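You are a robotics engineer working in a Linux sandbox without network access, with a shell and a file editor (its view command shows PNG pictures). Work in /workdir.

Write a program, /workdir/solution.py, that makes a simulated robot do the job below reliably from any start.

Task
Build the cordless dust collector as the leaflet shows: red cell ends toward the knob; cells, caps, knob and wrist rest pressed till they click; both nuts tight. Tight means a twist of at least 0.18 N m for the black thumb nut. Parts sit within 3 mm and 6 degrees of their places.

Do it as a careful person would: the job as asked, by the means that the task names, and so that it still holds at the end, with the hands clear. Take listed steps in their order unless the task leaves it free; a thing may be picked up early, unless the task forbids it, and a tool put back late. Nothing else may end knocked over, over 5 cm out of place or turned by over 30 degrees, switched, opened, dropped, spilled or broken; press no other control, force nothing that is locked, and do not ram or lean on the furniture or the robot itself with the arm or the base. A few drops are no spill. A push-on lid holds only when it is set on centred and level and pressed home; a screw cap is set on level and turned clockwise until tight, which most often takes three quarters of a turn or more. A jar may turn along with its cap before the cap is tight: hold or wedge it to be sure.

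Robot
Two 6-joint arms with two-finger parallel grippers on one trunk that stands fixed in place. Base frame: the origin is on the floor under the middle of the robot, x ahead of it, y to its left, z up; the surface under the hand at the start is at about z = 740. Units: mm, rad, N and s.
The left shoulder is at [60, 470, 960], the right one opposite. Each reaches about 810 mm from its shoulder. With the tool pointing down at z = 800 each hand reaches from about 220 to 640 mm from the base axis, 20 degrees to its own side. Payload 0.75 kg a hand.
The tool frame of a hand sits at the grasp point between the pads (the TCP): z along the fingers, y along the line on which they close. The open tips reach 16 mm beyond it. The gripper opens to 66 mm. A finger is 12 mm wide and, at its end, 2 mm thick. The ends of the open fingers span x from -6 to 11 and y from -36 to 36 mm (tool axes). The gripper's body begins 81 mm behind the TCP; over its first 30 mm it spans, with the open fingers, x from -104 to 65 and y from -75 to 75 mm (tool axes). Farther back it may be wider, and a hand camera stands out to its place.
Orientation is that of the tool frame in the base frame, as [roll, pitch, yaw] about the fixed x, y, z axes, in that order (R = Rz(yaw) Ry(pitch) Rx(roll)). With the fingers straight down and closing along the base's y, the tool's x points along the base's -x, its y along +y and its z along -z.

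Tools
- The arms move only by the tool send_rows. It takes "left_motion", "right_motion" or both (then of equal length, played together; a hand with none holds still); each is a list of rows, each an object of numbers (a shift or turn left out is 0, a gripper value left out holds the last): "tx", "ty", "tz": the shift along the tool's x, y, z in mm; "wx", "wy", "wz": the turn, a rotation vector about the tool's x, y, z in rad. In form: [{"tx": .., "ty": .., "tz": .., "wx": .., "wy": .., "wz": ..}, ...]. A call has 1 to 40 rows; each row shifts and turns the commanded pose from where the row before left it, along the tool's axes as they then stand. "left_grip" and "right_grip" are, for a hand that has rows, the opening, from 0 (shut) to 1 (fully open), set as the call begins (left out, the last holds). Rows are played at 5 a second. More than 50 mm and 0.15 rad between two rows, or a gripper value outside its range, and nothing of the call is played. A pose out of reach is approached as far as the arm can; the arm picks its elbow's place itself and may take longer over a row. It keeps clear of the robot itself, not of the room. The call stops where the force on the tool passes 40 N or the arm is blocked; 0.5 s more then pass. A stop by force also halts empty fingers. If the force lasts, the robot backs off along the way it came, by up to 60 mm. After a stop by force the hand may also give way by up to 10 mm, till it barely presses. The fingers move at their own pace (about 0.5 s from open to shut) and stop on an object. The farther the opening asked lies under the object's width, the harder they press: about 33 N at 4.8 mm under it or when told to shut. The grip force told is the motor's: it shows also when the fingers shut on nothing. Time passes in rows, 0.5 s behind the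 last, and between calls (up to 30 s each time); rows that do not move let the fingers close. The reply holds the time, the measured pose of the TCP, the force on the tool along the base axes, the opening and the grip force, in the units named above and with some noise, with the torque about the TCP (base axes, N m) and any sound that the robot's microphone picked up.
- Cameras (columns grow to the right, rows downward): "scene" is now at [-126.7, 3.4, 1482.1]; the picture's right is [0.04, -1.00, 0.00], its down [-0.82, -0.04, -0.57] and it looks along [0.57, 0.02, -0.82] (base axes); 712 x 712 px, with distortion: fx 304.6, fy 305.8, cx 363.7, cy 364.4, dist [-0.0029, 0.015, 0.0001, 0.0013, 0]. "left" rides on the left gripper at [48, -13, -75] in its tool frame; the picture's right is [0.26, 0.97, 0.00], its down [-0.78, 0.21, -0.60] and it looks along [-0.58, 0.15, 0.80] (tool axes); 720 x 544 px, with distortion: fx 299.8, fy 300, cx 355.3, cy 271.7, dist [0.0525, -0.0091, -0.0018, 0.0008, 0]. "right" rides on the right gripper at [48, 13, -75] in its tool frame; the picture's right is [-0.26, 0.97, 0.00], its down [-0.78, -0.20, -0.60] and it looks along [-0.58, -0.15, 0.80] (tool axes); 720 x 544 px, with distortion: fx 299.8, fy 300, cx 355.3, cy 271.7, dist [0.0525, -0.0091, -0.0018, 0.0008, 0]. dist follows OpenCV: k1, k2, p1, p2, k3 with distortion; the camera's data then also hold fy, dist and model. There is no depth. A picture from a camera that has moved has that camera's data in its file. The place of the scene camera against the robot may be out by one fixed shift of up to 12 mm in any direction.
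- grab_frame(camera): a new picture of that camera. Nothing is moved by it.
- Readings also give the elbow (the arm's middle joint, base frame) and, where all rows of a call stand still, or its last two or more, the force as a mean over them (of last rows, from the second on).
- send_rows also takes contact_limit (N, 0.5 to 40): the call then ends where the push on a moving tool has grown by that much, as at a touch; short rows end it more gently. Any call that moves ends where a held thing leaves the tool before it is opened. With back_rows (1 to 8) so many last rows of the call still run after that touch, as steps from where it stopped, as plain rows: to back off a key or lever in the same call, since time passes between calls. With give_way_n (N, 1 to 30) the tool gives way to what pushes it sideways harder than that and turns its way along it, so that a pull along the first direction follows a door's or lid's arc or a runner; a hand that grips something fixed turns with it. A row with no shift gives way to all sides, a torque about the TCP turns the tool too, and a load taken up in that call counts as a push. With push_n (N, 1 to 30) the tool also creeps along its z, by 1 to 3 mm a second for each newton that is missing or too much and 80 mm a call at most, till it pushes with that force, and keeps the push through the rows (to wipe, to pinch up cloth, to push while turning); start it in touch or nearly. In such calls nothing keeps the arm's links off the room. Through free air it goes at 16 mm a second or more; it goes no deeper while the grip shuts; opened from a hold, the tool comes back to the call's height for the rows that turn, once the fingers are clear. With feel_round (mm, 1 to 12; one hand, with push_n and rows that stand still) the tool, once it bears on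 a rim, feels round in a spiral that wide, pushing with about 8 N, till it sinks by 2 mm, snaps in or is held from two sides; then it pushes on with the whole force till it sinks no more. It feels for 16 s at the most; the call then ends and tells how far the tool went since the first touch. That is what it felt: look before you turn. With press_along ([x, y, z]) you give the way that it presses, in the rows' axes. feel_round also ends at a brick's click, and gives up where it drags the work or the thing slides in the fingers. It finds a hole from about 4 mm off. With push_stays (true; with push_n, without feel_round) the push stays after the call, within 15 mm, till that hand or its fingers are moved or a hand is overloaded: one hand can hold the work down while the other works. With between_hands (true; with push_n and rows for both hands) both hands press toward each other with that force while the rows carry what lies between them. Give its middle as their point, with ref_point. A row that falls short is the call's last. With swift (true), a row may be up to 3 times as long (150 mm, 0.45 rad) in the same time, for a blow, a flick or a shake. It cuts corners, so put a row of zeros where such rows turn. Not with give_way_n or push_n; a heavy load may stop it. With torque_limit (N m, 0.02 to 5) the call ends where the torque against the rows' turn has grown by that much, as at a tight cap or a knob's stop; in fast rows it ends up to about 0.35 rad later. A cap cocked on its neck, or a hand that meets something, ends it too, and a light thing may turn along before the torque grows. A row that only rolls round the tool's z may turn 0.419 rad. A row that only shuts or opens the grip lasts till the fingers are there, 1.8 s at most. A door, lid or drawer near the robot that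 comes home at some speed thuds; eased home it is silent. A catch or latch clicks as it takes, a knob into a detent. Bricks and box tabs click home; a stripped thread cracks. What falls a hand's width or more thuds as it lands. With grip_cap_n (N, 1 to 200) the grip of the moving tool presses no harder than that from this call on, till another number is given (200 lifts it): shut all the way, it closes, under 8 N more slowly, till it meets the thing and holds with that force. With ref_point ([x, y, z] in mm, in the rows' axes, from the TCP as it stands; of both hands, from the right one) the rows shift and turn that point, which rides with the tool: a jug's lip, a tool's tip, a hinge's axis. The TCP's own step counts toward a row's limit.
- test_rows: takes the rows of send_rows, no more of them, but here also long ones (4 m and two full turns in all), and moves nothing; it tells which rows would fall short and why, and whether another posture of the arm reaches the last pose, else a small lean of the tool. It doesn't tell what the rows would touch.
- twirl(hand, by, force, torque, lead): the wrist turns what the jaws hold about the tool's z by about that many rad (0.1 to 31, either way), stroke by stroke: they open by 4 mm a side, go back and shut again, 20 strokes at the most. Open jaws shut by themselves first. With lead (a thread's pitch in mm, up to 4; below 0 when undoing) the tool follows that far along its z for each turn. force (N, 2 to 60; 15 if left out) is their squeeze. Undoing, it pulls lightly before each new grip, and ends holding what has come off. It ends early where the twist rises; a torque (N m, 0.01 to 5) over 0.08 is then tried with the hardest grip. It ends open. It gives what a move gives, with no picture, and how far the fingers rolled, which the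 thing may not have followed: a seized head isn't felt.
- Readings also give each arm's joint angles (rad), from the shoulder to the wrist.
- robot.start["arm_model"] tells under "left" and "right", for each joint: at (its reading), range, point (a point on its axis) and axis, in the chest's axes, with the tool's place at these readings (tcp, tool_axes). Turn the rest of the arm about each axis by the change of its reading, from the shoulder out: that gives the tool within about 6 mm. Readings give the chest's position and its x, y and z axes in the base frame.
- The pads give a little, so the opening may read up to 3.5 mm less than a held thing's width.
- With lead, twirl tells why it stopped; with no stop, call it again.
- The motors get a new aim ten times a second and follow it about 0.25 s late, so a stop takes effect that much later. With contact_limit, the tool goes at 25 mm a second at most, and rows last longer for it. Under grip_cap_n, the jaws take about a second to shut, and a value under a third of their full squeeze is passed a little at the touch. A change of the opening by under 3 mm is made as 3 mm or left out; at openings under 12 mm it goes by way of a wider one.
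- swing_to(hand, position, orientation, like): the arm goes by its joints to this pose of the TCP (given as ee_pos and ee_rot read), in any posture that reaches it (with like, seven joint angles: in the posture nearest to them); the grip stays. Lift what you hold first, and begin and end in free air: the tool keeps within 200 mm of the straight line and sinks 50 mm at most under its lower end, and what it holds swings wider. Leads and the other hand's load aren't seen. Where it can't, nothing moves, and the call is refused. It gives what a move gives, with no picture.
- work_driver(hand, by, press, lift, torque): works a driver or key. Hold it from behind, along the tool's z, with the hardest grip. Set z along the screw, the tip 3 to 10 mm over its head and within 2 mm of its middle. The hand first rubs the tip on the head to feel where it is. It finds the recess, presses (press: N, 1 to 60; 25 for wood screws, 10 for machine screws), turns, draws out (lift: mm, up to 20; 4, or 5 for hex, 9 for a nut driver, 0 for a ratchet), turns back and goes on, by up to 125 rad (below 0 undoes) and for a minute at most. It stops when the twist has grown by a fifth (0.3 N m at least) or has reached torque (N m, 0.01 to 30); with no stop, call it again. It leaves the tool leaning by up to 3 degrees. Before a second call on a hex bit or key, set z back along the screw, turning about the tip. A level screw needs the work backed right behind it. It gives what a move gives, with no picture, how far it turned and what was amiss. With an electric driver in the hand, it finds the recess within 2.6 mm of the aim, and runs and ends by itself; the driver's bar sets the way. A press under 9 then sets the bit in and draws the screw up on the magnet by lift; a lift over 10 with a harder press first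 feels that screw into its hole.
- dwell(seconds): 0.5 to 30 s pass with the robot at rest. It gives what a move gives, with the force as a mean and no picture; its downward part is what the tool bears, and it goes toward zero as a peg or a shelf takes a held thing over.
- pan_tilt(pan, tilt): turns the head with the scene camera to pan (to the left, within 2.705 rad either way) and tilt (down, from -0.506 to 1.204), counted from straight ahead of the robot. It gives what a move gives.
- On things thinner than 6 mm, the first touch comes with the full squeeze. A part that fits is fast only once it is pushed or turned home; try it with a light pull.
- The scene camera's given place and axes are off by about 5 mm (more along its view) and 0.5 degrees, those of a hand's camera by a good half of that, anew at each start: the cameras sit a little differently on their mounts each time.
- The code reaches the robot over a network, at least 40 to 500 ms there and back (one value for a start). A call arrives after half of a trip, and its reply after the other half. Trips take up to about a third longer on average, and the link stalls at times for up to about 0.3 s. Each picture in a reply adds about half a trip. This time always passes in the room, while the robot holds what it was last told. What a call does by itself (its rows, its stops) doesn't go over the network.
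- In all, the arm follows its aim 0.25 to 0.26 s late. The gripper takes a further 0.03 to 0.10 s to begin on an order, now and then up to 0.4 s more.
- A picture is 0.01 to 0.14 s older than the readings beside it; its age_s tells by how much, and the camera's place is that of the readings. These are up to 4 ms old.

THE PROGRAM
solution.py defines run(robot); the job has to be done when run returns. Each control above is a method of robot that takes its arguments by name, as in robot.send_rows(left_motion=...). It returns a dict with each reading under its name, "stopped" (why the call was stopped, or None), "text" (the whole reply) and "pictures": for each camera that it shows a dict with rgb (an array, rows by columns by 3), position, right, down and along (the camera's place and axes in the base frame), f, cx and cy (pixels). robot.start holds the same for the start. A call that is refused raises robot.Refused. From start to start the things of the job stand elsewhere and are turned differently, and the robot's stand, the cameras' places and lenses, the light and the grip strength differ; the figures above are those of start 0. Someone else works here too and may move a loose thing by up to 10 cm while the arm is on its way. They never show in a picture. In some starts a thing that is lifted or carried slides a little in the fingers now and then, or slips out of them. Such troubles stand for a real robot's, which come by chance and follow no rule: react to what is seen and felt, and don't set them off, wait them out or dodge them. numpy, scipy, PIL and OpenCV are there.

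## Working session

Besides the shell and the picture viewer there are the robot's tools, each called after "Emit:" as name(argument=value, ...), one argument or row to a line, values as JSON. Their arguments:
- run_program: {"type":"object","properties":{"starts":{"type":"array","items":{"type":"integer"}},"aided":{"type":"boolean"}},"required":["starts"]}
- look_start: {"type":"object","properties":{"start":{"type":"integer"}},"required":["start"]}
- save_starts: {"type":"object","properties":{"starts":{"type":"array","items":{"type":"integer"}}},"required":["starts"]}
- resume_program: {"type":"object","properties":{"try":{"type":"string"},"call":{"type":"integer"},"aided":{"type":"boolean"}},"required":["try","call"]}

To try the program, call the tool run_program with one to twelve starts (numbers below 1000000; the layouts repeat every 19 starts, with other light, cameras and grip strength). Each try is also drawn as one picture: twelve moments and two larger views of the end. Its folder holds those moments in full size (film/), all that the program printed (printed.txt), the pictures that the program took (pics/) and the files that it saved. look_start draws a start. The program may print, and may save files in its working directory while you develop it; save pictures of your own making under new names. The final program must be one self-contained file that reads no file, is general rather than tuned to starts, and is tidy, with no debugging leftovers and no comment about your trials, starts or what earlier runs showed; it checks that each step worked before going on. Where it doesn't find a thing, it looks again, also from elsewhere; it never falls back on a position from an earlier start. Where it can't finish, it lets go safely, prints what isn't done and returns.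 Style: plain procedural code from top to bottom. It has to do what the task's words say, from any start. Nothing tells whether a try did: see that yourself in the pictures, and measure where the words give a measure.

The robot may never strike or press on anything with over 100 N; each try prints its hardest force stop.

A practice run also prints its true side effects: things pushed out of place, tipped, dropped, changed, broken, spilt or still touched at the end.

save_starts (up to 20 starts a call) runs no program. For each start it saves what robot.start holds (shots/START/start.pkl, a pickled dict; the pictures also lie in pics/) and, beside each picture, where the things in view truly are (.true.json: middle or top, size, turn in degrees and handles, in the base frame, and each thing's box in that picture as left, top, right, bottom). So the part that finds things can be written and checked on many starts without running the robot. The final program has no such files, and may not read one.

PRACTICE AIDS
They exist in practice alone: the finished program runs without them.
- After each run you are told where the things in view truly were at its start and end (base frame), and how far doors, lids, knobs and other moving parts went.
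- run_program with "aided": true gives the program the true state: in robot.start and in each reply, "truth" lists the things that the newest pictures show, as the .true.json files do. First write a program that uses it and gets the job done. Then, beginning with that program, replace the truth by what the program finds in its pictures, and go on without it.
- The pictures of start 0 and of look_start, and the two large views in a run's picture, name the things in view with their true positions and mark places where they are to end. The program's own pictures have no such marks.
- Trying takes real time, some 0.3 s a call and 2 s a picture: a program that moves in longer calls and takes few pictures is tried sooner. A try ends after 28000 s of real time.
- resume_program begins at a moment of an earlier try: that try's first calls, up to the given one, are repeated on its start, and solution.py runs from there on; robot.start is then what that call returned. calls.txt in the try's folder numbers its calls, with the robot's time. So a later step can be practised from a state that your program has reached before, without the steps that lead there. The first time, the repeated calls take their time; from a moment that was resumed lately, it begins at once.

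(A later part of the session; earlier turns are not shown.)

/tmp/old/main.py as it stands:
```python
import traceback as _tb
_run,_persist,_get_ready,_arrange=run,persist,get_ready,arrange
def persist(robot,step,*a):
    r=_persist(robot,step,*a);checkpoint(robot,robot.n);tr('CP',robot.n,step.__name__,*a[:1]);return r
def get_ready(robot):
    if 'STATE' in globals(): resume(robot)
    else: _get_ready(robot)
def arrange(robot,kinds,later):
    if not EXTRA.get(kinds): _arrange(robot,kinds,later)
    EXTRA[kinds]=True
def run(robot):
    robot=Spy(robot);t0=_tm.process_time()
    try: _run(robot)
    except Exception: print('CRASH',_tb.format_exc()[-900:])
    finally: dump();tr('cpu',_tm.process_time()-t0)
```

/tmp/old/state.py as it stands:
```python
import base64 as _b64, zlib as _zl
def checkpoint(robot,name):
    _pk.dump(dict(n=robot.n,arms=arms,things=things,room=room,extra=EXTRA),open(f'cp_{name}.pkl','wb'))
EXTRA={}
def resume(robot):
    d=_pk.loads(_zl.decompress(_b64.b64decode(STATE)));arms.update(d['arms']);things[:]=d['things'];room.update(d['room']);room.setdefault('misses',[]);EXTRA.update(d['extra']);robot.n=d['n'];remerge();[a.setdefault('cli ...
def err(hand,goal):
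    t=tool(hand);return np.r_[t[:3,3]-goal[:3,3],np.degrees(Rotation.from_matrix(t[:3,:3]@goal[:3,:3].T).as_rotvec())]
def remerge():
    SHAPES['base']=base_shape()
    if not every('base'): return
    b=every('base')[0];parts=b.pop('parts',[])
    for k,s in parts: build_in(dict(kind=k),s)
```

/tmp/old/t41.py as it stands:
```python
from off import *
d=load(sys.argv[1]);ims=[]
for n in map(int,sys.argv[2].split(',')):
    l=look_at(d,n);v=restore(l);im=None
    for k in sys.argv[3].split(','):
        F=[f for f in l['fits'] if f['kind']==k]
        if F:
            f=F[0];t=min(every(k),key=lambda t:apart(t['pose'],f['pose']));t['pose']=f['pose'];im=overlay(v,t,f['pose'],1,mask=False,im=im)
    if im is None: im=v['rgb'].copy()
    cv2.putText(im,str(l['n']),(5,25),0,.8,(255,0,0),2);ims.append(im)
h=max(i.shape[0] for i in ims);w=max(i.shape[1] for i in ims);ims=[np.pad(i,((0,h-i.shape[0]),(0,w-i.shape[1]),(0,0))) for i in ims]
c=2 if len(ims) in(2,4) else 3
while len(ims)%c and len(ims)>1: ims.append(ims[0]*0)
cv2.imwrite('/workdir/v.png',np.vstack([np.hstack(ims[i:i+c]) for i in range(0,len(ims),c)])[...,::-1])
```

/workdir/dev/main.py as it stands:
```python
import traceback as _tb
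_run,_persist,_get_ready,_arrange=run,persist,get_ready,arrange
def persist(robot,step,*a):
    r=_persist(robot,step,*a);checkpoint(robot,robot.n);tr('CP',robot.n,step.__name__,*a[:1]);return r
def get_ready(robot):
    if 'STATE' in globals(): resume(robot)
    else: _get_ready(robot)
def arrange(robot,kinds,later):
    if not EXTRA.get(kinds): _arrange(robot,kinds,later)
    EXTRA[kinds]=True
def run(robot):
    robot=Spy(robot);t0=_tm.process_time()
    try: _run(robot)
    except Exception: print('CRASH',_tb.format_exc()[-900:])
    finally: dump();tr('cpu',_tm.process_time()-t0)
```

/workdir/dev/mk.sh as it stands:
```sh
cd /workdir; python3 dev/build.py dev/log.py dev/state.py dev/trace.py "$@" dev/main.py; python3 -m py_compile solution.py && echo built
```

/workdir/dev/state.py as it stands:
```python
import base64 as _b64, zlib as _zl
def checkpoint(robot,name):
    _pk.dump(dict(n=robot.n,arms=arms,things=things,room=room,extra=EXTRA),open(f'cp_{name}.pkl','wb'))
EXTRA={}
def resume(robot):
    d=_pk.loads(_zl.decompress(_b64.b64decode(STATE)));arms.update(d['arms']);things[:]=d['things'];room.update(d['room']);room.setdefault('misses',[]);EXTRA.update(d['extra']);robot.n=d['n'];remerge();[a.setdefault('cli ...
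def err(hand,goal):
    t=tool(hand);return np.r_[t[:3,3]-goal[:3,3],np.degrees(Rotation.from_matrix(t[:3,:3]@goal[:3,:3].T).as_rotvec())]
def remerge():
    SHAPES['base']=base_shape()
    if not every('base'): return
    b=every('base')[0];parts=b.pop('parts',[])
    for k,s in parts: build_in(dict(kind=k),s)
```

```bash
cd /workdir; rm -rf src_v42; cp -r src src_v42; bash dev/mk.sh
```

```text
built
```

Emit:
run_program(
  starts=[77,78,79,81,83,84,85,86,87,88,89,90],
)

```text
start 77: the program ran to its end; ended at 1445 s after 917 calls; force stops 0; side effects: none; picture: runs/044_start77/film.png
truly, at the start (base frame, mm): collector base middle [473.0, 14.0, 793.0], turned -6.0 degrees; fan rotor middle [599.0, -219.0, 753.0], turned -91.0 degrees; fan rotor middle [598.0, -307.0, 753.0], turned -91.0 degrees; fan rotor middle [597.0, -395.0, 753.0], turned -91.0 degrees; fan housing middle [588.0, 303.0, 780.0], turned -87.0 degrees; pleated filter middle [476.0, 298.0, 764.0], turned -87.0 degrees; collector grille middle [368.0, 293.0, 760.0], turned -87.0 degrees; rotor cap middle [524.0, -198.0, 751.0], turned -91.0 degrees; rotor cap middle [524.0, -242.0, 751.0], turned -91.0 degrees; rotor cap middle [523.0, -285.0, 751.0], turned -91.0 degrees; battery cell middle [452.0, -218.0, 757.0], turned -91.0 degrees; battery cell middle [451.0, -306.0, 757.0], turned -91.0 degrees; battery cell middle [450.0, -394.0, 757.0], turned -91.0 degrees; black thumb nut middle [501.0, -421.0, 751.0], turned -60.0 degrees; black thumb nut middle [534.0, -361.0, 751.0], turned -133.0 degrees; wrist rest middle [363.0, -305.0, 767.0], turned -91.0 degrees
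truly, at the end (base frame, mm): collector base middle [411.0, -59.0, 793.0], turned -4.0 degrees; fan housing middle [396.0, -18.0, 796.0], turned 176.0 degrees; pleated filter middle [397.0, -18.0, 818.0], turned -4.0 degrees; collector grille middle [395.0, -18.0, 840.0], turned -4.0 degrees; black thumb nut middle [283.0, -10.0, 842.0], turned -95.0 degrees; black thumb nut middle [508.0, -25.0, 842.0], turned -121.0 degrees; wrist rest middle [389.0, -112.0, 783.0], turned 176.0 degrees
285 Trying again: the cell slipped out.
466 Trying again: the nut is not where it was.
770 Trying again: the base is not where it was.
914 The dust collector is built.

start 78: the program ran to its end; ended at 1409 s after 836 calls; force stops 0; side effects: none; picture: runs/044_start78/film.png
truly, at the start (base frame, mm): collector base middle [425.0, 92.0, 793.0], turned -174.0 degrees; fan rotor middle [515.0, -86.0, 749.0], turned 49.0 degrees; fan rotor middle [547.0, -259.0, 753.0], turned -90.0 degrees; fan rotor middle [547.0, -347.0, 753.0], turned -90.0 degrees; fan housing middle [536.0, 366.0, 780.0], turned -87.0 degrees; pleated filter middle [424.0, 361.0, 764.0], turned -87.0 degrees; collector grille middle [316.0, 356.0, 760.0], turned -87.0 degrees; rotor cap middle [472.0, -152.0, 751.0], turned -90.0 degrees; rotor cap middle [472.0, -195.0, 751.0], turned -90.0 degrees; rotor cap middle [472.0, -238.0, 751.0], turned -90.0 degrees; battery cell middle [400.0, -172.0, 757.0], turned -90.0 degrees; battery cell middle [401.0, -260.0, 757.0], turned -90.0 degrees; battery cell middle [401.0, -348.0, 757.0], turned -90.0 degrees; black thumb nut middle [472.0, -281.0, 751.0], turned -90.0 degrees; black thumb nut middle [472.0, -325.0, 751.0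], turned -90.0 degrees; wrist rest middle [312.0, -260.0, 767.0], turned -90.0 degrees
truly, at the end (base frame, mm): collector base middle [387.0, 78.0, 793.0], turned -149.0 degrees; fan housing middle [423.0, 54.0, 796.0], turned 31.0 degrees; pleated filter middle [424.0, 55.0, 818.0], turned 31.0 degrees; collector grille middle [423.0, 54.0, 840.0], turned 31.0 degrees; black thumb nut middle [519.0, 112.0, 842.0], turned -80.0 degrees; black thumb nut middle [327.0, -5.0, 842.0], turned -69.0 degrees; wrist rest middle [374.0, 134.0, 783.0], turned 31.0 degrees; speed knob middle [251.0, 59.0, 771.0], turned -22.0 degrees; beige collector part tray middle [422.0, 365.0, 746.0], turned -88.0 degrees
833 The dust collector is built.

start 79: the program ran to its end; ended at 1386 s after 747 calls; force stops 0; side effects: none; picture: runs/044_start79/film.png
truly, at the start (base frame, mm): collector base middle [414.0, 76.0, 793.0], turned 5.0 degrees; fan rotor middle [607.0, -77.0, 749.0], turned -83.0 degrees; fan rotor middle [644.0, -281.0, 749.0], turned -57.0 degrees; fan rotor middle [547.0, -347.0, 753.0], turned -90.0 degrees; fan housing middle [545.0, 338.0, 780.0], turned -90.0 degrees; pleated filter middle [433.0, 338.0, 764.0], turned -90.0 degrees; collector grille middle [325.0, 338.0, 760.0], turned -90.0 degrees; rotor cap middle [472.0, -152.0, 751.0], turned -90.0 degrees; rotor cap middle [472.0, -195.0, 751.0], turned -90.0 degrees; rotor cap middle [472.0, -238.0, 751.0], turned -90.0 degrees; battery cell middle [400.0, -172.0, 757.0], turned -90.0 degrees; battery cell middle [400.0, -260.0, 757.0], turned -90.0 degrees; battery cell middle [497.0, -437.0, 749.0], turned -25.0 degrees; black thumb nut middle [427.0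, -340.0, 751.0], turned -33.0 degrees; black thumb nut middle [370.0, -337.0, 751.0], turned 82.0 degrees; wrist rest middle [312.0, -260.0, 767.0], turned -90.0 degrees
truly, at the end (base frame, mm): collector base middle [357.0, 21.0, 793.0], turned 2.0 degrees; fan housing middle [337.0, 61.0, 796.0], turned 2.0 degrees; pleated filter middle [338.0, 60.0, 818.0], turned 2.0 degrees; collector grille middle [337.0, 61.0, 840.0], turned 2.0 degrees; black thumb nut middle [450.0, 65.0, 842.0], turned 15.0 degrees; black thumb nut middle [225.0, 57.0, 842.0], turned 121.0 degrees; wrist rest middle [341.0, -33.0, 783.0], turned -178.0 degrees; speed knob middle [484.0, -28.0, 771.0], turned -90.0 degrees; beige collector part tray middle [433.0, 338.0, 746.0], turned -90.0 degrees
73 Trying again: the rotor is not where it was.
362 Trying again: the housing slipped out.
715 Trying again: the base is not where it was.
744 The dust collector is built.

start 81: the program ran to its end; ended at 1412 s after 853 calls; force stops 0; side effects: none; picture: runs/044_start81/film.png
truly, at the start (base frame, mm): collector base middle [479.0, 121.0, 793.0], turned 7.0 degrees; fan rotor middle [588.0, -147.0, 753.0], turned -4.0 degrees; fan rotor middle [695.0, -209.0, 749.0], turned -163.0 degrees; fan rotor middle [597.0, -297.0, 753.0], turned -90.0 degrees; fan housing middle [602.0, 405.0, 780.0], turned -91.0 degrees; pleated filter middle [490.0, 406.0, 764.0], turned -91.0 degrees; collector grille middle [382.0, 408.0, 760.0], turned -91.0 degrees; rotor cap middle [522.0, -102.0, 751.0], turned -90.0 degrees; rotor cap middle [522.0, -145.0, 751.0], turned -90.0 degrees; rotor cap middle [522.0, -188.0, 751.0], turned -90.0 degrees; battery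 cell middle [450.0, -122.0, 757.0], turned -90.0 degrees; battery cell middle [451.0, -210.0, 757.0], turned -90.0 degrees; battery cell middle [429.0, -305.0, 753.0], turned -135.0 degrees; black thumb nut middle [514.0, -252.0, 751.0], turned 29.0 degrees; black thumb nut middle [581.0, -367.0, 747.0], turned -28.0 degrees; wrist rest middle [362.0, -210.0, 767.0], turned -90.0 degrees
truly, at the end (base frame, mm): collector base middle [421.0, 43.0, 793.0], turned 0.0 degrees; fan housing middle [403.0, 83.0, 796.0], turned 180.0 degrees; pleated filter middle [404.0, 82.0, 818.0], turned 0.0 degrees; collector grille middle [403.0, 82.0, 840.0], turned 0.0 degrees; black thumb nut middle [516.0, 83.0, 842.0], turned 48.0 degrees; black thumb nut middle [291.0, 84.0, 842.0], turned -54.0 degrees; wrist rest middle [403.0, -11.0, 783.0], turned 180.0 degrees; speed knob middle [547.0, -11.0, 771.0], turned 10.0 degrees; beige collector part tray middle [490.0, 406.0, 746.0], turned -91.0 degrees
850 The dust collector is built.

start 83: the program ran to its end; ended at 1395 s after 766 calls; force stops 0; side effects: none; picture: runs/044_start83/film.png
truly, at the start (base frame, mm): collector base middle [450.0, -49.0, 793.0], turned -89.0 degrees; fan rotor middle [613.0, -266.0, 753.0], turned -92.0 degrees; fan rotor middle [611.0, -354.0, 753.0], turned -92.0 degrees; fan rotor middle [608.0, -442.0, 753.0], turned -92.0 degrees; fan housing middle [603.0, 264.0, 780.0], turned -89.0 degrees; pleated filter middle [491.0, 262.0, 764.0], turned -89.0 degrees; collector grille middle [383.0, 260.0, 760.0], turned -89.0 degrees; rotor cap middle [539.0, -245.0, 751.0], turned -92.0 degrees; rotor cap middle [538.0, -288.0, 751.0], turned -92.0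 degrees; rotor cap middle [536.0, -331.0, 751.0], turned -92.0 degrees; battery cell middle [467.0, -263.0, 757.0], turned -92.0 degrees; battery cell middle [464.0, -351.0, 757.0], turned -92.0 degrees; battery cell middle [434.0, -517.0, 749.0], turned 178.0 degrees; black thumb nut middle [535.0, -375.0, 751.0], turned -92.0 degrees; black thumb nut middle [510.0, -425.0, 751.0], turned -69.0 degrees; wrist rest middle [376.0, -349.0, 767.0], turned -92.0 degrees
truly, at the end (base frame, mm): collector base middle [373.0, -39.0, 793.0], turned -84.0 degrees; fan housing middle [411.0, -17.0, 796.0], turned -84.0 degrees; pleated filter middle [411.0, -18.0, 818.0], turned -84.0 degrees; collector grille middle [411.0, -17.0, 840.0], turned -84.0 degrees; black thumb nut middle [399.0, 95.0, 842.0], turned -80.0 degrees; black thumb nut middle [423.0, -129.0, 842.0], turned -48.0 degrees; wrist rest middle [318.0, -27.0, 783.0], turned -84.0 degrees; speed knob middle [333.0, -170.0, 771.0], turned -170.0 degrees; blue collector part tray middle [491.0, -353.0, 749.0], turned -91.0 degrees
337 Trying again: the housing is not where it was.
347 Trying again: the housing is not where it was.
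363 Trying again: the housing is not where it was.
373 Trying again: the housing is not where it was.
389 Trying again: the housing is not where it was.
399 Trying again: the housing is not where it was.
763 The dust collector is built.

start 84: the program ran to its end; ended at 1538 s after 799 calls; force stops 0; side effects: none; picture: runs/044_start84/film.png
truly, at the start (base frame, mm): collector base middle [424.0, 141.0, 793.0], turned -163.0 degrees; fan rotor middle [643.0, -118.0, 749.0], turned -10.0 degrees; fan rotor middle [547.0, -159.0, 753.0], turned -90.0 degrees; fan rotor middle [547.0, -247.0, 753.0], turned -90.0 degrees; fan housing middle [538.0, 447.0, 780.0], turned -92.0 degrees; pleated filter middle [426.0, 451.0, 764.0], turned -92.0 degrees; collector grille middle [318.0, 455.0, 760.0], turned -92.0 degrees; rotor cap middle [472.0, -52.0, 751.0], turned -90.0 degrees; rotor cap middle [472.0, -95.0, 751.0], turned -90.0 degrees; rotor cap middle [472.0, -138.0, 751.0], turned -90.0 degrees; battery cell middle [400.0, -72.0, 757.0], turned -90.0 degrees; battery cell middle [400.0, -160.0, 757.0], turned -90.0 degrees; battery cell middle [400.0, -248.0, 757.0], turned -90.0 degrees; black thumb nut middle [472.0, -182.0, 751.0], turned -90.0 degrees; black thumb nut middle [472.0, -225.0, 751.0], turned -90.0 degrees; wrist rest middle [312.0, -160.0, 767.0], turned -90.0 degrees
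truly, at the end (base frame, mm): collector base middle [402.0, 152.0, 793.0], turned -150.0 degrees; fan housing middle [437.0, 127.0, 796.0], turned 30.0 degrees; pleated filter middle [436.0, 127.0, 818.0], turned 31.0 degrees; collector grille middle [437.0, 127.0, 840.0], turned 30.0 degrees; black thumb nut middle [341.0, 69.0, 842.0], turned -73.0 degrees; black thumb nut middle [535.0, 183.0, 842.0], turned -29.0 degrees; wrist rest middle [391.0, 207.0, 783.0], turned -150.0 degrees; speed knob middle [266.0, 134.0, 771.0], turned -59.0 degrees; beige collector part tray middle [426.0, 451.0, 746.0], turned -92.0 degrees
520 Trying again: the nut is not where it was.
796 The dust collector is built.

start 85: the program ran to its end; ended at 1522 s after 955 calls; force stops 0; side effects: none; picture: runs/044_start85/film.png
truly, at the start (base frame, mm): collector base middle [460.0, 1.0, 793.0], turned -175.0 degrees; fan rotor middle [691.0, -335.0, 749.0], turned 86.0 degrees; fan rotor middle [587.0, -296.0, 753.0], turned -88.0 degrees; fan rotor middle [590.0, -384.0, 753.0], turned -88.0 degrees; fan housing middle [591.0, 286.0, 780.0], turned -96.0 degrees; pleated filter middle [479.0, 298.0, 764.0], turned -96.0 degrees; collector grille middle [372.0, 310.0, 760.0], turned -96.0 degrees; rotor cap middle [509.0, -191.0, 751.0], turned -88.0 degrees; rotor cap middle [510.0, -234.0, 751.0], turned -88.0 degrees; rotor cap middle [511.0, -277.0, 751.0], turned -88.0 degrees; battery cell middle [438.0, -213.0, 757.0], turned -88.0 degrees; battery cell middle [440.0, -301.0, 757.0], turned -88.0 degrees; battery cell middle [443.0, -389.0, 757.0], turned -88.0 degrees; black thumb nut middle [513.0, -321.0, 751.0], turned -88.0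 degrees; black thumb nut middle [514.0, -364.0, 751.0], turned -88.0 degrees; wrist rest middle [352.0, -304.0, 767.0], turned -88.0 degrees
truly, at the end (base frame, mm): collector base middle [431.0, 15.0, 793.0], turned 160.0 degrees; fan housing middle [434.0, -29.0, 796.0], turned 160.0 degrees; pleated filter middle [434.0, -29.0, 818.0], turned 159.0 degrees; collector grille middle [433.0, -28.0, 840.0], turned 160.0 degrees; black thumb nut middle [328.0, 10.0, 842.0], turned -61.0 degrees; black thumb nut middle [539.0, -67.0, 842.0], turned -130.0 degrees; wrist rest middle [466.0, 60.0, 783.0], turned -21.0 degrees; speed knob middle [331.0, 109.0, 771.0], turned -59.0 degrees
99 Trying again: the fingers did not shut on the rotor.
106 Trying again: the rotor is not where it was.
283 Trying again: the cell slipped out.
299 Trying again: the cell slipped out.
952 The dust collector is built.

start 86: the program ran to its end; ended at 3562 s after 1622 calls; force stops 0; side effects: none; picture: runs/044_start86/film.png
truly, at the start (base frame, mm): collector base middle [533.0, -11.0, 793.0], turned -1.0 degrees; fan rotor middle [746.0, -387.0, 749.0], turned -169.0 degrees; fan rotor middle [649.0, -306.0, 753.0], turned -5.0 degrees; fan rotor middle [647.0, -447.0, 753.0], turned -90.0 degrees; fan housing middle [652.0, 250.0, 780.0], turned -94.0 degrees; pleated filter middle [540.0, 258.0, 764.0], turned -94.0 degrees; collector grille middle [433.0, 265.0, 760.0], turned -94.0 degrees; rotor cap middle [572.0, -252.0, 751.0], turned -90.0 degrees; rotor cap middle [572.0, -295.0, 751.0], turned -90.0 degrees; rotor cap middle [572.0, -338.0, 751.0], turned -90.0 degrees; battery cell middle [500.0, -272.0, 757.0], turned -90.0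 degrees; battery cell middle [500.0, -360.0, 757.0], turned -90.0 degrees; battery cell middle [500.0, -448.0, 757.0], turned -90.0 degrees; black thumb nut middle [572.0, -382.0, 751.0], turned -90.0 degrees; black thumb nut middle [549.0, -438.0, 751.0], turned 170.0 degrees; wrist rest middle [412.0, -360.0, 767.0], turned -90.0 degrees
truly, at the end (base frame, mm): collector base middle [472.0, 26.0, 793.0], turned 8.0 degrees; fan housing middle [449.0, 63.0, 796.0], turned 8.0 degrees; pleated filter middle [449.0, 63.0, 818.0], turned 8.0 degrees; collector grille middle [448.0, 63.0, 840.0], turned 8.0 degrees; black thumb nut middle [606.0, -380.0, 757.0], turned 62.0 degrees; black thumb nut middle [560.0, 78.0, 842.0], turned 118.0 degrees; wrist rest middle [461.0, -30.0, 783.0], turned -172.0 degrees; blue collector part tray middle [528.0, -370.0, 749.0], turned -92.0 degrees
481 Trying again: the nut is not where it was.
545 Trying again: the base is not where it was.
865 Trying again: the nut is not where it was.
940 Trying again: the nut is not where it was.
950 Trying again: the nut is not where it was.
1022 Trying again: the nut is not where it was.
1097 Trying again: the nut is not where it was.
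1172 Trying again: the nut is not where it was.
1245 Trying again: the nut is not where it was.
1320 Trying again: the nut is not where it was.
1395 Trying again: the nut is not where it was.
1468 Trying again: the nut is not where it was.
1543 Trying again: the nut is not where it was.
1619 Trying again: the nut is not where it was.
1619 Gave up: the nut is not where it was. Not fitted: nut.

start 87: the program ran to its end; ended at 1418 s after 836 calls; force stops 0; side effects: none; picture: runs/044_start87/film.png
truly, at the start (base frame, mm): collector base middle [485.0, 38.0, 793.0], turned 91.0 degrees; fan rotor middle [647.0, -171.0, 753.0], turned -90.0 degrees; fan rotor middle [647.0, -259.0, 753.0], turned -90.0 degrees; fan rotor middle [647.0, -347.0, 753.0], turned -90.0 degrees; fan housing middle [646.0, 374.0, 780.0], turned -85.0 degrees; pleated filter middle [541.0, 315.0, 763.0], turned 87.0 degrees; collector grille middle [426.0, 357.0, 760.0], turned -85.0 degrees; rotor cap middle [572.0, -152.0, 751.0], turned -90.0 degrees; rotor cap middle [572.0, -195.0, 751.0], turned -90.0 degrees; rotor cap middle [572.0, -238.0, 751.0], turned -90.0 degrees; battery cell middle [500.0, -172.0, 757.0], turned -90.0 degrees; battery cell middle [500.0, -260.0, 757.0], turned -90.0 degrees; battery cell middle [511.0, -357.0, 753.0], turned -35.0 degrees; black thumb nut middle [572.0, -282.0, 751.0], turned -90.0 degrees; black thumb nut middle [609.0, -419.0, 747.0], turned 37.0 degrees; wrist rest middle [412.0, -260.0, 767.0], turned -90.0 degrees
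truly, at the end (base frame, mm): collector base middle [423.0, 31.0, 793.0], turned 91.0 degrees; fan housing middle [384.0, 13.0, 796.0], turned -89.0 degrees; pleated filter middle [385.0, 12.0, 818.0], turned 91.0 degrees; collector grille middle [384.0, 12.0, 840.0], turned -89.0 degrees; black thumb nut middle [382.0, 125.0, 842.0], turned -57.0 degrees; black thumb nut middle [385.0, -100.0, 842.0], turned -35.0 degrees; wrist rest middle [478.0, 14.0, 783.0], turned 91.0 degrees; speed knob middle [476.0, 158.0, 771.0], turned 113.0 degrees; beige collector part tray middle [534.0, 365.0, 746.0], turned -85.0 degrees
218 Trying again: the cell slipped out.
312 Trying again: the fingers did not get down beside the cell.
326 Trying again: the fingers did not get down beside the cell.
345 Trying again: the fingers did not get down beside the cell.
833 The dust collector is built.

start 88: the program ran to its end; ended at 1560 s after 898 calls; force stops 0; side effects: none; picture: runs/044_start88/film.png
truly, at the start (base frame, mm): collector base middle [442.0, -28.0, 793.0], turned 4.0 degrees; fan rotor middle [700.0, -345.0, 749.0], turned 95.0 degrees; fan rotor middle [597.0, -309.0, 753.0], turned -90.0 degrees; fan rotor middle [597.0, -397.0, 753.0], turned -90.0 degrees; fan housing middle [599.0, 316.0, 780.0], turned -89.0 degrees; pleated filter middle [487.0, 313.0, 764.0], turned -89.0 degrees; collector grille middle [379.0, 310.0, 760.0], turned -89.0 degrees; rotor cap middle [522.0, -202.0, 751.0], turned -90.0 degrees; rotor cap middle [522.0, -245.0, 751.0], turned -90.0 degrees; rotor cap middle [522.0, -288.0, 751.0], turned -90.0 degrees; battery cell middle [450.0, -222.0, 757.0], turned -90.0 degrees; battery cell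 middle [450.0, -310.0, 757.0], turned -90.0 degrees; battery cell middle [450.0, -398.0, 757.0], turned -90.0 degrees; black thumb nut middle [513.0, -358.0, 751.0], turned -51.0 degrees; black thumb nut middle [393.0, -469.0, 747.0], turned 22.0 degrees; wrist rest middle [362.0, -310.0, 767.0], turned -90.0 degrees
truly, at the end (base frame, mm): collector base middle [424.0, -65.0, 793.0], turned -1.0 degrees; fan housing middle [407.0, -25.0, 796.0], turned 179.0 degrees; pleated filter middle [408.0, -25.0, 818.0], turned -1.0 degrees; collector grille middle [406.0, -25.0, 840.0], turned 179.0 degrees; black thumb nut middle [520.0, -27.0, 842.0], turned -81.0 degrees; black thumb nut middle [295.0, -22.0, 842.0], turned 66.0 degrees; wrist rest middle [405.0, -118.0, 783.0], turned 179.0 degrees
895 The dust collector is built.

start 89: the program ran to its end; ended at 1742 s after 936 calls; force stops 0; side effects: none; picture: runs/044_start89/film.png
truly, at the start (base frame, mm): collector base middle [450.0, 100.0, 793.0], turned -90.0 degrees; fan rotor middle [647.0, -253.0, 749.0], turned 150.0 degrees; fan rotor middle [562.0, -111.0, 753.0], turned -14.0 degrees; fan rotor middle [547.0, -297.0, 753.0], turned -90.0 degrees; fan housing middle [548.0, 412.0, 780.0], turned -87.0 degrees; pleated filter middle [436.0, 406.0, 764.0], turned -87.0 degrees; collector grille middle [328.0, 400.0, 760.0], turned -87.0 degrees; rotor cap middle [472.0, -102.0, 751.0], turned -90.0 degrees; rotor cap middle [472.0, -145.0, 751.0], turned -90.0 degrees; rotor cap middle [472.0, -188.0, 751.0], turned -90.0 degrees; battery cell middle [400.0, -122.0, 757.0], turned -90.0 degrees; battery cell middle [400.0, -210.0, 757.0], turned -90.0 degrees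; battery cell middle [400.0, -298.0, 757.0], turned -90.0 degrees; black thumb nut middle [358.0, -368.0, 747.0], turned -167.0 degrees; black thumb nut middle [504.0, -366.0, 747.0], turned 104.0 degrees; wrist rest middle [312.0, -210.0, 767.0], turned -90.0 degrees
truly, at the end (base frame, mm): collector base middle [338.0, 87.0, 793.0], turned -75.0 degrees; fan housing middle [371.0, 115.0, 796.0], turned -75.0 degrees; pleated filter middle [370.0, 115.0, 818.0], turned -75.0 degrees; collector grille middle [372.0, 114.0, 840.0], turned -75.0 degrees; black thumb nut middle [400.0, 6.0, 842.0], turned 155.0 degrees; black thumb nut middle [343.0, 224.0, 842.0], turned 50.0 degrees; wrist rest middle [281.0, 91.0, 783.0], turned -75.0 degrees; speed knob middle [317.0, -48.0, 771.0], turned -135.0 degrees; beige collector part tray middle [436.0, 406.0, 746.0], turned -87.0 degrees
56 Trying again: the rotor slipped out.
139 Trying again: a pose is out of reach.
308 Trying again: the cap is not home.
796 Trying again: the nut does not go in.
933 The dust collector is built.

start 90: the program ran to its end; ended at 1223 s after 703 calls; force stops 0; side effects: none; picture: runs/044_start90/film.png
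truly, at the start (base frame, mm): collector base middle [413.0, 42.0, 793.0], turned -91.0 degrees; fan rotor middle [648.0, -200.0, 749.0], turned -95.0 degrees; fan rotor middle [547.0, -259.0, 753.0], turned -90.0 degrees; fan rotor middle [547.0, -347.0, 753.0], turned -90.0 degrees; fan housing middle [550.0, 354.0, 780.0], turned -90.0 degrees; pleated filter middle [438.0, 355.0, 764.0], turned -90.0 degrees; collector grille middle [330.0, 355.0, 760.0], turned -90.0 degrees; rotor cap middle [472.0, -152.0, 751.0], turned -90.0 degrees; rotor cap middle [472.0, -195.0, 751.0], turned -90.0 degrees; rotor cap middle [472.0, -238.0, 751.0], turned -90.0 degrees; battery cell middle [400.0, -172.0, 757.0], turned -90.0 degrees; battery cell middle [400.0, -260.0, 757.0], turned -90.0 degrees; battery cell middle [400.0, -348.0, 757.0], turned -90.0 degrees; black thumb nut middle [472.0, -282.0, 751.0], turned -90.0 degrees; black thumb nut middle [483.0, -312.0, 751.0], turned -173.0 degrees; wrist rest middle [312.0, -260.0, 767.0], turned -90.0 degrees
truly, at the end (base frame, mm): collector base middle [327.0, 30.0, 793.0], turned -83.0 degrees; fan housing middle [365.0, 52.0, 796.0], turned -83.0 degrees; pleated filter middle [366.0, 52.0, 818.0], turned -83.0 degrees; collector grille middle [365.0, 52.0, 840.0], turned -83.0 degrees; black thumb nut middle [378.0, -59.0, 842.0], turned -80.0 degrees; black thumb nut middle [352.0, 164.0, 842.0], turned -54.0 degrees; wrist rest middle [272.0, 41.0, 783.0], turned -83.0 degrees; speed knob middle [288.0, -102.0, 771.0], turned 25.0 degrees; beige collector part tray middle [438.0, 355.0, 746.0], turned -90.0 degrees
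700 The dust collector is built.
```

```bash
cd /workdir; ls runs | tail -14; sed -n 1,400p runs/044_start86/trace.txt | awk '/PLAN nut/{f=1} f' | cut -c1-220 | head -150
```

```text
041_start80
041_start82
044_start77
044_start78
044_start79
044_start81
044_start83
044_start84
044_start85
044_start86
044_start87
044_start88
044_start89
044_start90
PLAN nut cost 5.0 right lean 15 along 0 [578.6 -373.4] -> stop [94.5 40.0] call 478 t 848.5
 notice 481 nut False 0.26/10 [578.6 -373.4 744.1] [0.0 0.0 0.0] tilt 0.0
## 481 Trying again: the nut is not where it was.
 confirm 489 nut False 0.48/14 [578.6 -373.4 744.1] [0.0 0.0 0.0] tilt 0.0
 confirm 493 nut False 0.55/16 [614.0 -372.0 744.0] [0.0 0.0 0.0] tilt 0.0
 confirm 495 nut True 1.00/24 [544.0 -448.0 744.0] [7.9 7.1 0.2] tilt 0.0
 SEARCHED 495 nut ['[556.6 -429.4 743.7]', '[551.9 -440.9 744.2]']
PLAN nut cost 7.6 right lean 15 along 0 [551.9 -440.9] -> stop [94.5 40.0] call 495 t 892.7
  tray [-0.2 3.2 0.0 0.0 0.0 -0.4]
 grasp 502 [-0.9 0.3 -0.5 0.1 0.1 0.0] 24.4
  base 0.55/130 [-0.7 -0.5 -0.0 -0.1 -0.0 0.1]
PLAN nut cost 1.8 left lean 27 along 0 [395.9 53.0] ->  [94.5 40.0] call 513 t 924.9
 grasp 521 [0.6 1.3 0.5 -0.0 -0.2 -0.3] 24.8
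  base 0.43/52 [1.5 -0.7 0.1 0.2 -0.1 -0.0]
  push 5 532 [3.2 0.6 13.1] -> [1.6 1.7 12.9] F [-6.9 6.0 7.7]
  TEXT 533 the left : [3.4, -1.7, -0.3]
  push 5 543 [0.5 -0.4 13.4] -> [0.6 -0.7 13.2] F [1.7 -2.1 8.9]
  TEXT 544 the left : [-2.7, 3.1, -6.1] | row 3 (left hand): sank
## 545 Trying again: the base is not where it was.
  base 0.73/204 [0.3 3.4 -1.0 -0.1 0.0 2.2]
PLAN nut cost 1.8 left lean 27 along 0 [396.1 55.3] ->  [94.5 40.0] call 558 t 1024.2
  tray [-6.3 -3.2 0.0 0.0 0.0 1.2]
 grasp 565 [-0.3 -1.5 0.5 -0.4 -0.1 0.0] 24.8
  push 5 576 [0.9 -1.3 12.3] -> [0.6 -0.4 12.4] F [-4.7 2.1 8.4]
  TEXT 577 the left : [-3.2, 3.5, -6.3] | row 3 (left hand): sank
  base 0.49/69 [-0.4 0.8 -0.4 0.1 0.0 0.4]
  push 4 580 [-0.2 0.5 6.2] -> [0.0 0.4 6.0] F [-4.7 3.4 12.7]
STROKE left 27 1.7500000000000002
  base 0.80/64 [2.6 -0.9 0.2 -0.2 0.1 -0.3]
 grasp 591 [-2.0 0.5 -6.5 0.1 0.9 0.5] 24.1
  stroke 592 h 5.6 0.68/34 turned 1.70 False tq 0.07 moved [-0.0 0.7 -1.4] base [475.0 16.3 2.1]
 grasp 603 [-0.8 0.5 0.3 0.1 0.1 0.1] 24.8
  stroke 604 h 6.0 0.72/38 turned 1.69 False tq 0.14 moved [-1.4 -1.3 -0.5] base [475.8 15.6 2.6]
 grasp 615 [-2.2 1.1 -6.8 -0.0 0.5 0.5] 24.8
  stroke 616 h 5.5 0.80/41 turned 1.71 False tq 0.16 moved [0.8 0.5 -0.7] base [474.8 16.0 2.4]
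 grasp 627 [-2.9 1.0 -8.0 0.6 0.9 -0.3] 24.4
  stroke 628 h 5.3 0.71/40 turned 1.68 False tq 0.15 moved [1.3 1.1 -0.6] base [474.2 17.0 2.6]
 grasp 637 [-1.4 0.9 -4.6 0.4 0.7 0.3] 24.4
  stroke 638 h 5.2 0.72/39 turned 1.70 False tq 0.11 moved [0.3 0.2 -1.1] base [473.7 18.4 2.9]
 grasp 649 [-1.0 2.4 -5.4 0.8 -0.1 0.5] 24.8
  stroke 650 h 4.9 0.70/38 turned 1.69 False tq 0.07 moved [-0.7 -0.6 -1.3] base [473.5 19.4 3.4]
  base 0.80/78 [-0.2 2.2 0.2 -0.0 -0.0 0.8]
 grasp 660 [-0.6 0.4 -0.8 -0.2 -0.0 -0.3] 24.8
  stroke 661 h 4.5 0.75/39 turned 1.69 False tq 0.16 moved [-0.4 -0.2 -0.9] base [473.2 21.6 4.2]
 grasp 671 [-1.6 0.3 -1.8 0.0 0.2 0.0] 24.1
  stroke 672 h 4.2 0.74/40 turned 1.70 False tq 0.12 moved [1.5 2.1 -1.1] base [472.1 22.3 4.5]
 grasp 680 [-0.7 -0.6 -1.8 0.1 0.2 0.0] 24.4
  stroke 681 h 4.2 0.73/38 turned 1.69 False tq 0.16 moved [-0.2 1.2 -1.0] base [473.0 23.3 4.8]
 grasp 690 [1.4 0.4 1.8 -0.1 -0.2 0.3] 24.8
  stroke 691 h 3.8 0.74/39 turned 1.70 False tq 0.15 moved [-1.7 -1.7 -1.4] base [472.8 23.5 4.9]
 grasp 700 [0.8 0.4 0.9 -0.1 -0.3 0.3] 24.8
  stroke 701 h 3.2 0.72/38 turned 1.70 False tq 0.09 moved [-2.0 -1.7 -1.4] base [473.1 23.9 5.1]
 grasp 712 [0.1 -0.5 0.8 0.3 0.2 0.0] 24.4
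  stroke 713 h 2.9 0.73/38 turned 1.69 False tq 0.13 moved [-1.1 -0.9 -0.9] base [473.3 24.4 5.4]
 grasp 724 [-0.2 -0.7 -0.1 -0.2 -0.1 -0.1] 24.4
  stroke 725 h 2.7 0.64/34 turned 1.69 False tq 0.15 moved [-1.3 -1.0 -1.1] base [473.4 25.1 5.3]
 grasp 737 [-0.2 0.6 -2.6 0.1 -0.2 0.2] 24.8
  stroke 738 h 2.4 0.72/38 turned 1.70 False tq 0.19 moved [-1.1 -0.4 -1.2] base [472.9 25.1 5.5]
 grasp 746 [-1.3 0.4 -1.1 0.2 0.4 0.0] 24.8
  stroke 747 h 2.4 0.68/36 turned 1.69 False tq 0.18 moved [1.1 2.0 -1.2] base [472.4 25.7 5.9]
 grasp 757 [-1.8 -0.4 -2.7 -0.1 0.2 -0.1] 24.1
  stroke 758 h 2.2 0.72/38 turned 1.70 False tq 0.09 moved [1.4 2.2 -1.1] base [472.6 27.1 6.4]
 grasp 771 [0.3 -0.6 1.4 -0.0 -0.0 -0.5] 24.4
  stroke 772 h 2.0 0.73/38 turned 1.68 False tq 0.19 moved [-0.7 0.3 -1.2] base [472.8 27.9 6.7]
 grasp 780 [-1.3 1.3 -1.1 0.3 0.6 0.2] 24.8
  stroke 781 h 1.2 0.69/38 turned 1.70 False tq 0.13 moved [0.9 1.1 -1.2] base [472.5 27.8 6.9]
 grasp 790 [0.4 -0.4 -0.4 -0.1 -0.0 0.0] 24.8
  stroke 791 h 1.2 0.77/41 turned 1.69 False tq 0.17 moved [-0.6 0.6 -1.2] base [472.6 29.3 7.6]
 grasp 800 [-1.3 0.2 -3.3 -0.0 0.1 -0.0] 24.1
  stroke 801 h 0.9 0.75/39 turned 1.69 False tq 0.18 moved [0.6 2.0 -1.1] base [472.7 29.5 7.8]
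 grasp 809 [-1.0 0.3 -3.1 0.0 0.6 0.2] 24.4
  stroke 810 h 0.8 0.79/41 turned 1.69 False tq 0.23 moved [0.3 0.8 -0.5] base [472.8 30.9 8.0]
 grasp 820 [-1.4 0.1 -2.9 0.1 0.3 -0.1] 24.8
  stroke 821 h 0.6 0.74/39 turned 1.70 False tq 0.11 moved [0.9 1.8 -0.9] base [472.8 31.5 8.5]
 grasp 829 [-0.1 -1.0 1.3 -0.2 0.1 -0.0] 24.8
  TEXT 830 row 22 (left hand): the torque grew by the amount asked
  stroke 830 h 0.4 0.81/43 turned 1.48 True tq -0.14 moved [-2.4 6.0 -1.7] base [472.5 32.7 8.7]
 grasp 841 [0.3 -0.5 -1.1 -0.2 0.1 0.1] 24.1
  stroke 859 h 0.2 0.75/41 turned 1.26 True tq 0.35 0.46 0.41 0.41 0.21 0.31 0.32 0.33 0.41 0.49 0.35 0.39 0.38 0.38 0.43 0.41 0.48 0.49 moved [-2.5 2.5 -2.7] base [472.7 32.3 8.9]
CP 861 install nut
PLAN nut cost 0.2 right lean 8 along 0 [556.6 -429.4] ->  [-130.5 40.0] call 861 t 1585.2
 notice 865 nut False 0.16/7 [556.6 -429.4 743.7] [0.0 0.0 0.0] tilt 0.0
## 865 Trying again: the nut is not where it was.
  base 0.83/240 [-2.4 0.9 -0.5 0.1 -0.0 -0.1]
 confirm 873 nut False 0.14/4 [556.6 -429.4 743.7] [0.0 0.0 0.0] tilt 0.0
 confirm 877 nut False 0.48/14 [622.0 -362.0 744.0] [0.0 0.0 0.0] tilt 0.0
 confirm 881 nut False 0.57/16 [602.0 -370.0 744.0] [0.0 0.0 0.0] tilt 0.0
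 confirm 884 nut False 0.46/11 [826.0 398.0 740.0] [0.0 0.0 0.0] tilt 0.0
 confirm 889 nut False 0.55/16 [626.0 -374.0 744.0] [0.0 0.0 0.0] tilt 0.0
 confirm 891 nut False 0.45/9 [696.0 -242.0 744.0] [0.0 0.0 0.0] tilt 0.0
 confirm 898 nut False 0.55/11 [604.0 6.0 760.0] [0.0 0.0 0.0] tilt 0.0
 confirm 900 nut False 1.00/29 [572.0 76.0 760.0] [0.0 0.0 0.0] tilt 0.0
 confirm 906 nut False 0.48/15 [346.0 28.0 760.0] [0.0 0.0 0.0] tilt 0.0
 confirm 908 nut False 1.00/15 [570.0 64.0 760.0] [0.0 0.0 0.0] tilt 0.0
 confirm 912 nut False 0.38/11 [552.0 566.0 740.0] [0.0 0.0 0.0] tilt 0.0
 confirm 914 nut False 0.52/13 [824.0 386.0 740.0] [0.0 0.0 0.0] tilt 0.0
 confirm 918 nut False 0.64/16 [822.0 374.0 740.0] [0.0 0.0 0.0] tilt 0.0
 confirm 920 nut False 0.33/9 [788.0 406.0 740.0] [0.0 0.0 0.0] tilt 0.0
 confirm 925 nut False 0.19/5 [660.0 -228.0 740.0] [0.0 0.0 0.0] tilt 0.0
 confirm 927 nut False 0.17/5 [598.0 -226.0 740.0] [0.0 0.0 0.0] tilt 0.0
 confirm 933 nut False 0.17/4 [610.0 -224.0 740.0] [0.0 0.0 0.0] tilt 0.0
 confirm 936 nut False 0.33/9 [732.0 396.0 740.0] [0.0 0.0 0.0] tilt 0.0
FOUND None nut[606.0 -370.0 744.0]
 SEARCHED 938 nut ['[606.0 -370.0 744.0]']
PLAN nut cost 0.2 right lean 8 along 0 [606.0 -370.0] ->  [-130.5 40.0] call 938 t 1784.9
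 notice 940 nut False 0.39/17 [606.0 -370.0 744.0] [0.0 0.0 0.0] tilt 0.0
## 940 Trying again: the nut is not where it was.
 confirm 948 nut True 0.61/17 [606.0 -370.0 744.0] [5.0 -0.1 0.0] tilt 0.0
 SEARCHED 948 nut ['[611.0 -370.1 744.0]']
PLAN nut cost 0.2 right lean 8 along 0 [611.0 -370.1] ->  [-130.5 40.0] call 948 t 1815.6
 notice 950 nut False 0.33/15 [611.0 -370.1 744.0] [0.0 0.0 0.0] tilt 0.0
## 950 Trying again: the nut is not where it was.
 confirm 958 nut False 0.55/16 [611.0 -370.1 744.0] [0.0 0.0 0.0] tilt 0.0
 confirm 962 nut False 0.52/15 [622.0 -376.0 744.0] [0.0 0.0 0.0] tilt 0.0
 confirm 966 nut False 0.38/10 [826.0 398.0 740.0] [0.0 0.0 0.0] tilt 0.0
 confirm 969 nut False 0.80/8 [372.0 -4.0 760.0] [0.0 0.0 0.0] tilt 0.0
 confirm 973 nut False 0.55/16 [622.0 -364.0 744.0] [0.0 0.0 0.0] tilt 0.0
 confirm 980 nut False 0.38/8 [604.0 6.0 760.0] [0.0 0.0 0.0] tilt 0.0
 confirm 982 nut False 0.97/28 [572.0 74.0 760.0] [0.0 0.0 0.0] tilt 0.0
 confirm 988 nut False 0.55/17 [346.0 30.0 760.0] [0.0 0.0 0.0] tilt 0.0
 confirm 990 nut False 1.00/15 [584.0 72.0 760.0] [0.0 0.0 0.0] tilt 0.0
 confirm 994 nut False 0.41/12 [550.0 566.0 740.0] [0.0 0.0 0.0] tilt 0.0
 confirm 996 nut False 0.53/8 [518.0 136.0 744.0] [0.0 0.0 0.0] tilt 0.0
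 confirm 1000 nut False 0.60/15 [824.0 376.0 740.0] [0.0 0.0 0.0] tilt 0.0
 confirm 1002 nut False 0.33/9 [784.0 408.0 740.0] [0.0 0.0 0.0] tilt 0.0
 confirm 1007 nut False 0.48/10 [664.0 -228.0 740.0] [0.0 0.0 0.0] tilt 0.0
 confirm 1009 nut False 0.23/5 [596.0 -226.0 740.0] [0.0 0.0 0.0] tilt 0.0
 confirm 1015 nut False 0.24/7 [608.0 -224.0 740.0] [0.0 0.0 0.0] tilt 0.0
 confirm 1018 nut False 0.41/9 [734.0 398.0 740.0] [0.0 0.0 0.0] tilt 0.0
FOUND None nut[606.0 -370.0 744.0]
 SEARCHED 1020 nut ['[606.0 -370.0 744.0]']
PLAN nut cost 0.2 right lean 8 along 0 [606.0 -370.0] ->  [-130.5 40.0] call 1020 t 2005.5
 notice 1022 nut False 0.47/21 [606.0 -370.0 744.0] [0.0 0.0 0.0] tilt 0.0
## 1022 Trying again: the nut is not where it was.
 confirm 1030 nut False 0.52/15 [606.0 -370.0 744.0] [0.0 0.0 0.0] tilt 0.0
 confirm 1034 nut False 0.48/14 [618.0 -370.0 744.0] [0.0 0.0 0.0] tilt 0.0
 confirm 1038 nut False 0.46/12 [826.0 398.0 740.0] [0.0 0.0 0.0] tilt 0.0
 confirm 1041 nut False 0.78/7 [372.0 -4.0 760.0] [0.0 0.0 0.0] tilt 0.0
 confirm 1045 nut False 0.52/15 [630.0 -370.0 744.0] [0.0 0.0 0.0] tilt 0.0
 confirm 1047 nut False 0.50/10 [698.0 -244.0 744.0] [0.0 0.0 0.0] tilt 0.0
 confirm 1051 nut False 0.52/15 [614.0 -382.0 744.0] [0.0 0.0 0.0] tilt 0.0
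 confirm 1056 nut False 0.47/8 [604.0 4.0 760.0] [0.0 0.0 0.0] tilt 0.0
 confirm 1058 nut False 0.97/28 [572.0 74.0 760.0] [0.0 0.0 0.0] tilt 0.0
 confirm 1064 nut False 0.48/14 [346.0 30.0 760.0] [0.0 0.0 0.0] tilt 0.0
 confirm 1067 nut False 0.57/16 [594.0 -368.0 744.0] [0.0 0.0 0.0] tilt 0.0
 confirm 1072 nut False 0.33/10 [552.0 566.0 740.0] [0.0 0.0 0.0] tilt 0.0
 confirm 1074 nut False 0.42/10 [824.0 386.0 740.0] [0.0 0.0 0.0] tilt 0.0
 confirm 1078 nut False 0.32/9 [786.0 408.0 740.0] [0.0 0.0 0.0] tilt 0.0
 confirm 1080 nut False 0.44/11 [822.0 372.0 740.0] [0.0 0.0 0.0] tilt 0.0
 confirm 1085 nut False 0.22/6 [598.0 -228.0 740.0] [0.0 0.0 0.0] tilt 0.0
```

```bash
cd /workdir; awk '/PLAN nut/{exit} {print}' runs/044_start86/trace.txt | grep -E 'PLAN|##|notice|grasp|tray|FOUND|cramp' | cut -c1-200; cat dev/t41.py; ls runs/044_start86 runs/044_start86/pics | head -30
```

```text
FOUND None tray[526.0 -348.0 740.0] tray[562.0 262.0 740.0] housing[656.0 262.0 744.0] rest[408.0 -346.0 744.0] filter[542.0 262.0 752.0]
FOUND None grille[436.0 272.0 752.0] rotor[638.0 -436.0 744.0] rotor[640.0 -296.0 744.0] rotor[736.0 -376.0 740.0] cell[498.0 -262.0 756.0] cell[498.0 -350.0 756.0] cell[496.0 -436.0 756.0] cap[562.0 
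 grasp 39 [-0.2 0.1 1.2 0.2 -0.1 0.1] 25.1
 grasp 55 [0.5 -0.1 -1.1 -0.1 0.1 -0.0] 25.1
PLAN rotor cost 0.6 right lean 15 along 0 [640.0 -296.0] ->  [50.0 40.0] call 61 t 146.9
 notice 64 rotor True 0.87/135 [640.0 -296.0 744.0] [15.5 -0.8 0.8] tilt 0.0
  tray [7.9 -6.2 0.0 0.0 0.0 0.6]
PLAN rotor cost 0.2 right lean 8 along 0 [638.0 -436.0] ->  [-86.0 40.0] call 90 t 191.2
 notice 93 rotor True 0.84/131 [638.0 -436.0 744.0] [16.9 -3.2 0.9] tilt 0.0
  tray [1.5 3.7 0.0 0.0 0.0 0.0]
PLAN rotor cost 2.5 right lean 27 along 0 [736.0 -376.0] ->  [-18.0 40.0] call 117 t 237.9
 notice 120 rotor True 0.76/120 [736.0 -376.0 740.0] [16.9 -0.4 1.3] tilt 0.0
PLAN rotor cost 3.5 right lean 37 along 0 [752.9 -376.4] ->  [-18.0 40.0] call 120 t 244.6
 notice 123 rotor True 0.72/105 [752.9 -376.4 741.3] [0.2 -0.4 -0.5] tilt 0.0
PLAN cap cost 0.6 right lean 15 along 0 [562.0 -324.0] ->  [50.0 40.0] call 147 t 287.2
 notice 150 cap True 1.00/20 [562.0 -324.0 744.0] [17.0 -6.6 -0.4] tilt 0.0
  tray [2.6 -2.6 0.0 0.0 0.0 0.2]
  tray [-4.3 -1.6 0.0 0.0 0.0 -0.2]
PLAN cap cost 0.0 right lean 0 along 0 [578.1 -287.4] ->  [-18.0 40.0] call 179 t 340.7
PLAN cap cost 0.1 right lean 0 along 0 [577.5 -244.1] ->  [-86.0 40.0] call 207 t 384.8
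  tray [-2.4 -0.6 0.0 0.0 0.0 -0.1]
PLAN cell cost 0.4 right lean 8 along 0 [496.0 -436.0] ->  [56.0 -54.0] call 230 t 420.0
 notice 233 cell True 0.81/57 [496.0 -436.0 756.0] [12.1 -8.7 0.2] tilt 5.0
 cramped [15]
 grasp 240 [0.4 0.1 -0.5 -0.0 -0.2 -0.1] 16.5
PLAN cell cost 0.2 right lean 1 along 0 [507.7 -353.8] ->  [-92.0 -54.0] call 257 t 466.0
 grasp 264 [-0.5 -0.1 -0.7 -0.2 -0.0 0.1] 16.5
PLAN cell cost 0.3 right lean 1 along 0 [504.5 -265.4] ->  [-18.0 -54.0] call 279 t 504.6
 grasp 286 [-0.2 -0.1 -0.3 -0.1 0.1 0.1] 16.5
PLAN knob cost 1.3 right lean 21 along 0 [574.0 -460.0] ->  [126.0 -54.0] call 301 t 544.5
 notice 304 knob True 1.00/35 [574.0 -460.0 744.0] [20.7 -12.5 0.2] tilt 0.0
  tray [0.9 3.1 0.0 0.0 0.0 -0.2]
 grasp 313 [1.2 -0.8 0.3 -0.2 -0.3 0.0] 25.1
PLAN rest cost 0.1 right lean 0 along 0 [408.0 -346.0] ->  [-18.0 -54.0] call 332 t 609.0
 notice 335 rest True 0.96/118 [408.0 -346.0 744.0] [14.8 -6.9 -0.8] tilt 0.0
 grasp 340 [0.3 -0.5 0.2 -0.1 -0.0 0.0] 55.4
 grasp 367 [0.1 0.1 -0.2 -0.0 0.1 -0.1] 24.1
 grasp 385 [-0.2 1.2 -1.1 0.2 0.2 0.0] 24.8
PLAN housing cost 1.6 left lean 21 along 0 [656.0 262.0] ->  [-18.0 40.0] call 391 t 708.8
  tray [-2.2 -12.6 0.0 0.0 0.0 -1.5]
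 grasp 400 [0.6 0.2 0.4 -0.0 0.1 -0.0] 3.3
PLAN filter cost 0.3 left lean 8 along 0 [542.0 262.0] ->  [-18.0 40.0] call 425 t 762.8
  tray [1.6 -2.5 0.0 0.0 0.0 -0.4]
 grasp 433 [-0.8 1.1 -0.1 0.1 0.4 -0.0] 5.0
PLAN grille cost 0.3 left lean 8 along 0 [436.0 272.0] ->  [-18.0 40.0] call 452 t 806.4
 grasp 460 [1.0 0.5 -1.4 0.3 -0.3 -0.2] 7.3
from off import *
ims=[];cache={}
for item in sys.argv[2].split(','):
    run,n=item.split(':') if ':' in item else (sys.argv[1],item);n=int(n)
    d=cache.get(run) or load(run);cache={run:d};room.update(d['room'])
    l=look_at(d,n);v=restore(l);im=None
    for k in sys.argv[3].split(','):
        F=[f for f in l['fits'] if f['kind']==k]
        if F:
            f=max(F,key=lambda f:f['share']*(f['count']>=12));t=min(every(k) or [dict(kind=k,pose=f['pose'])],key=lambda t:apart(t['pose'],f['pose']))
            if apart(t['pose'],f['pose'])>40: t=dict(kind=k)
            t['pose']=f['pose'];im=overlay(v,t,f['pose'],1,mask=False,im=im)
    if im is None: im=v['rgb'].copy()
    cv2.putText(im,str(l['n']),(5,25),0,.8,(255,0,0),2);ims.append(im)
h=max(i.shape[0] for i in ims);w=max(i.shape[1] for i in ims);ims=[np.pad(i,((0,h-i.shape[0]),(0,w-i.shape[1]),(0,0))) for i in ims]
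c=2 if len(ims) in(2,4) else 3
while len(ims)%c and len(ims)>1: ims.append(ims[0]*0)
o=np.vstack([np.hstack(ims[i:i+c]) for i in range(0,len(ims),c)])[...,::-1]
if o.shape[1]>1500: o=cv2.resize(o,None,fx=1500/o.shape[1],fy=1500/o.shape[1],interpolation=cv2.INTER_AREA)
cv2.imwrite('/workdir/v.png',o)
runs/044_start86:
calls.txt
cp_117.pkl
cp_147.pkl
cp_1622.pkl
cp_179.pkl
cp_207.pkl
cp_230.pkl
cp_257.pkl
cp_279.pkl
cp_28.pkl
cp_301.pkl
cp_332.pkl
cp_359.pkl
cp_391.pkl
cp_425.pkl
cp_452.pkl
cp_478.pkl
cp_61.pkl
cp_861.pkl
cp_90.pkl
film
film.png
log.pkl
pics
printed.txt
solution.py
trace.txt

runs/044_start86/pics:
```

```bash
cd /workdir/dev; python3 t41.py 044_start86 481,489,940,948 nut 2>&1 | tail -5
```

```text
(no output)
```

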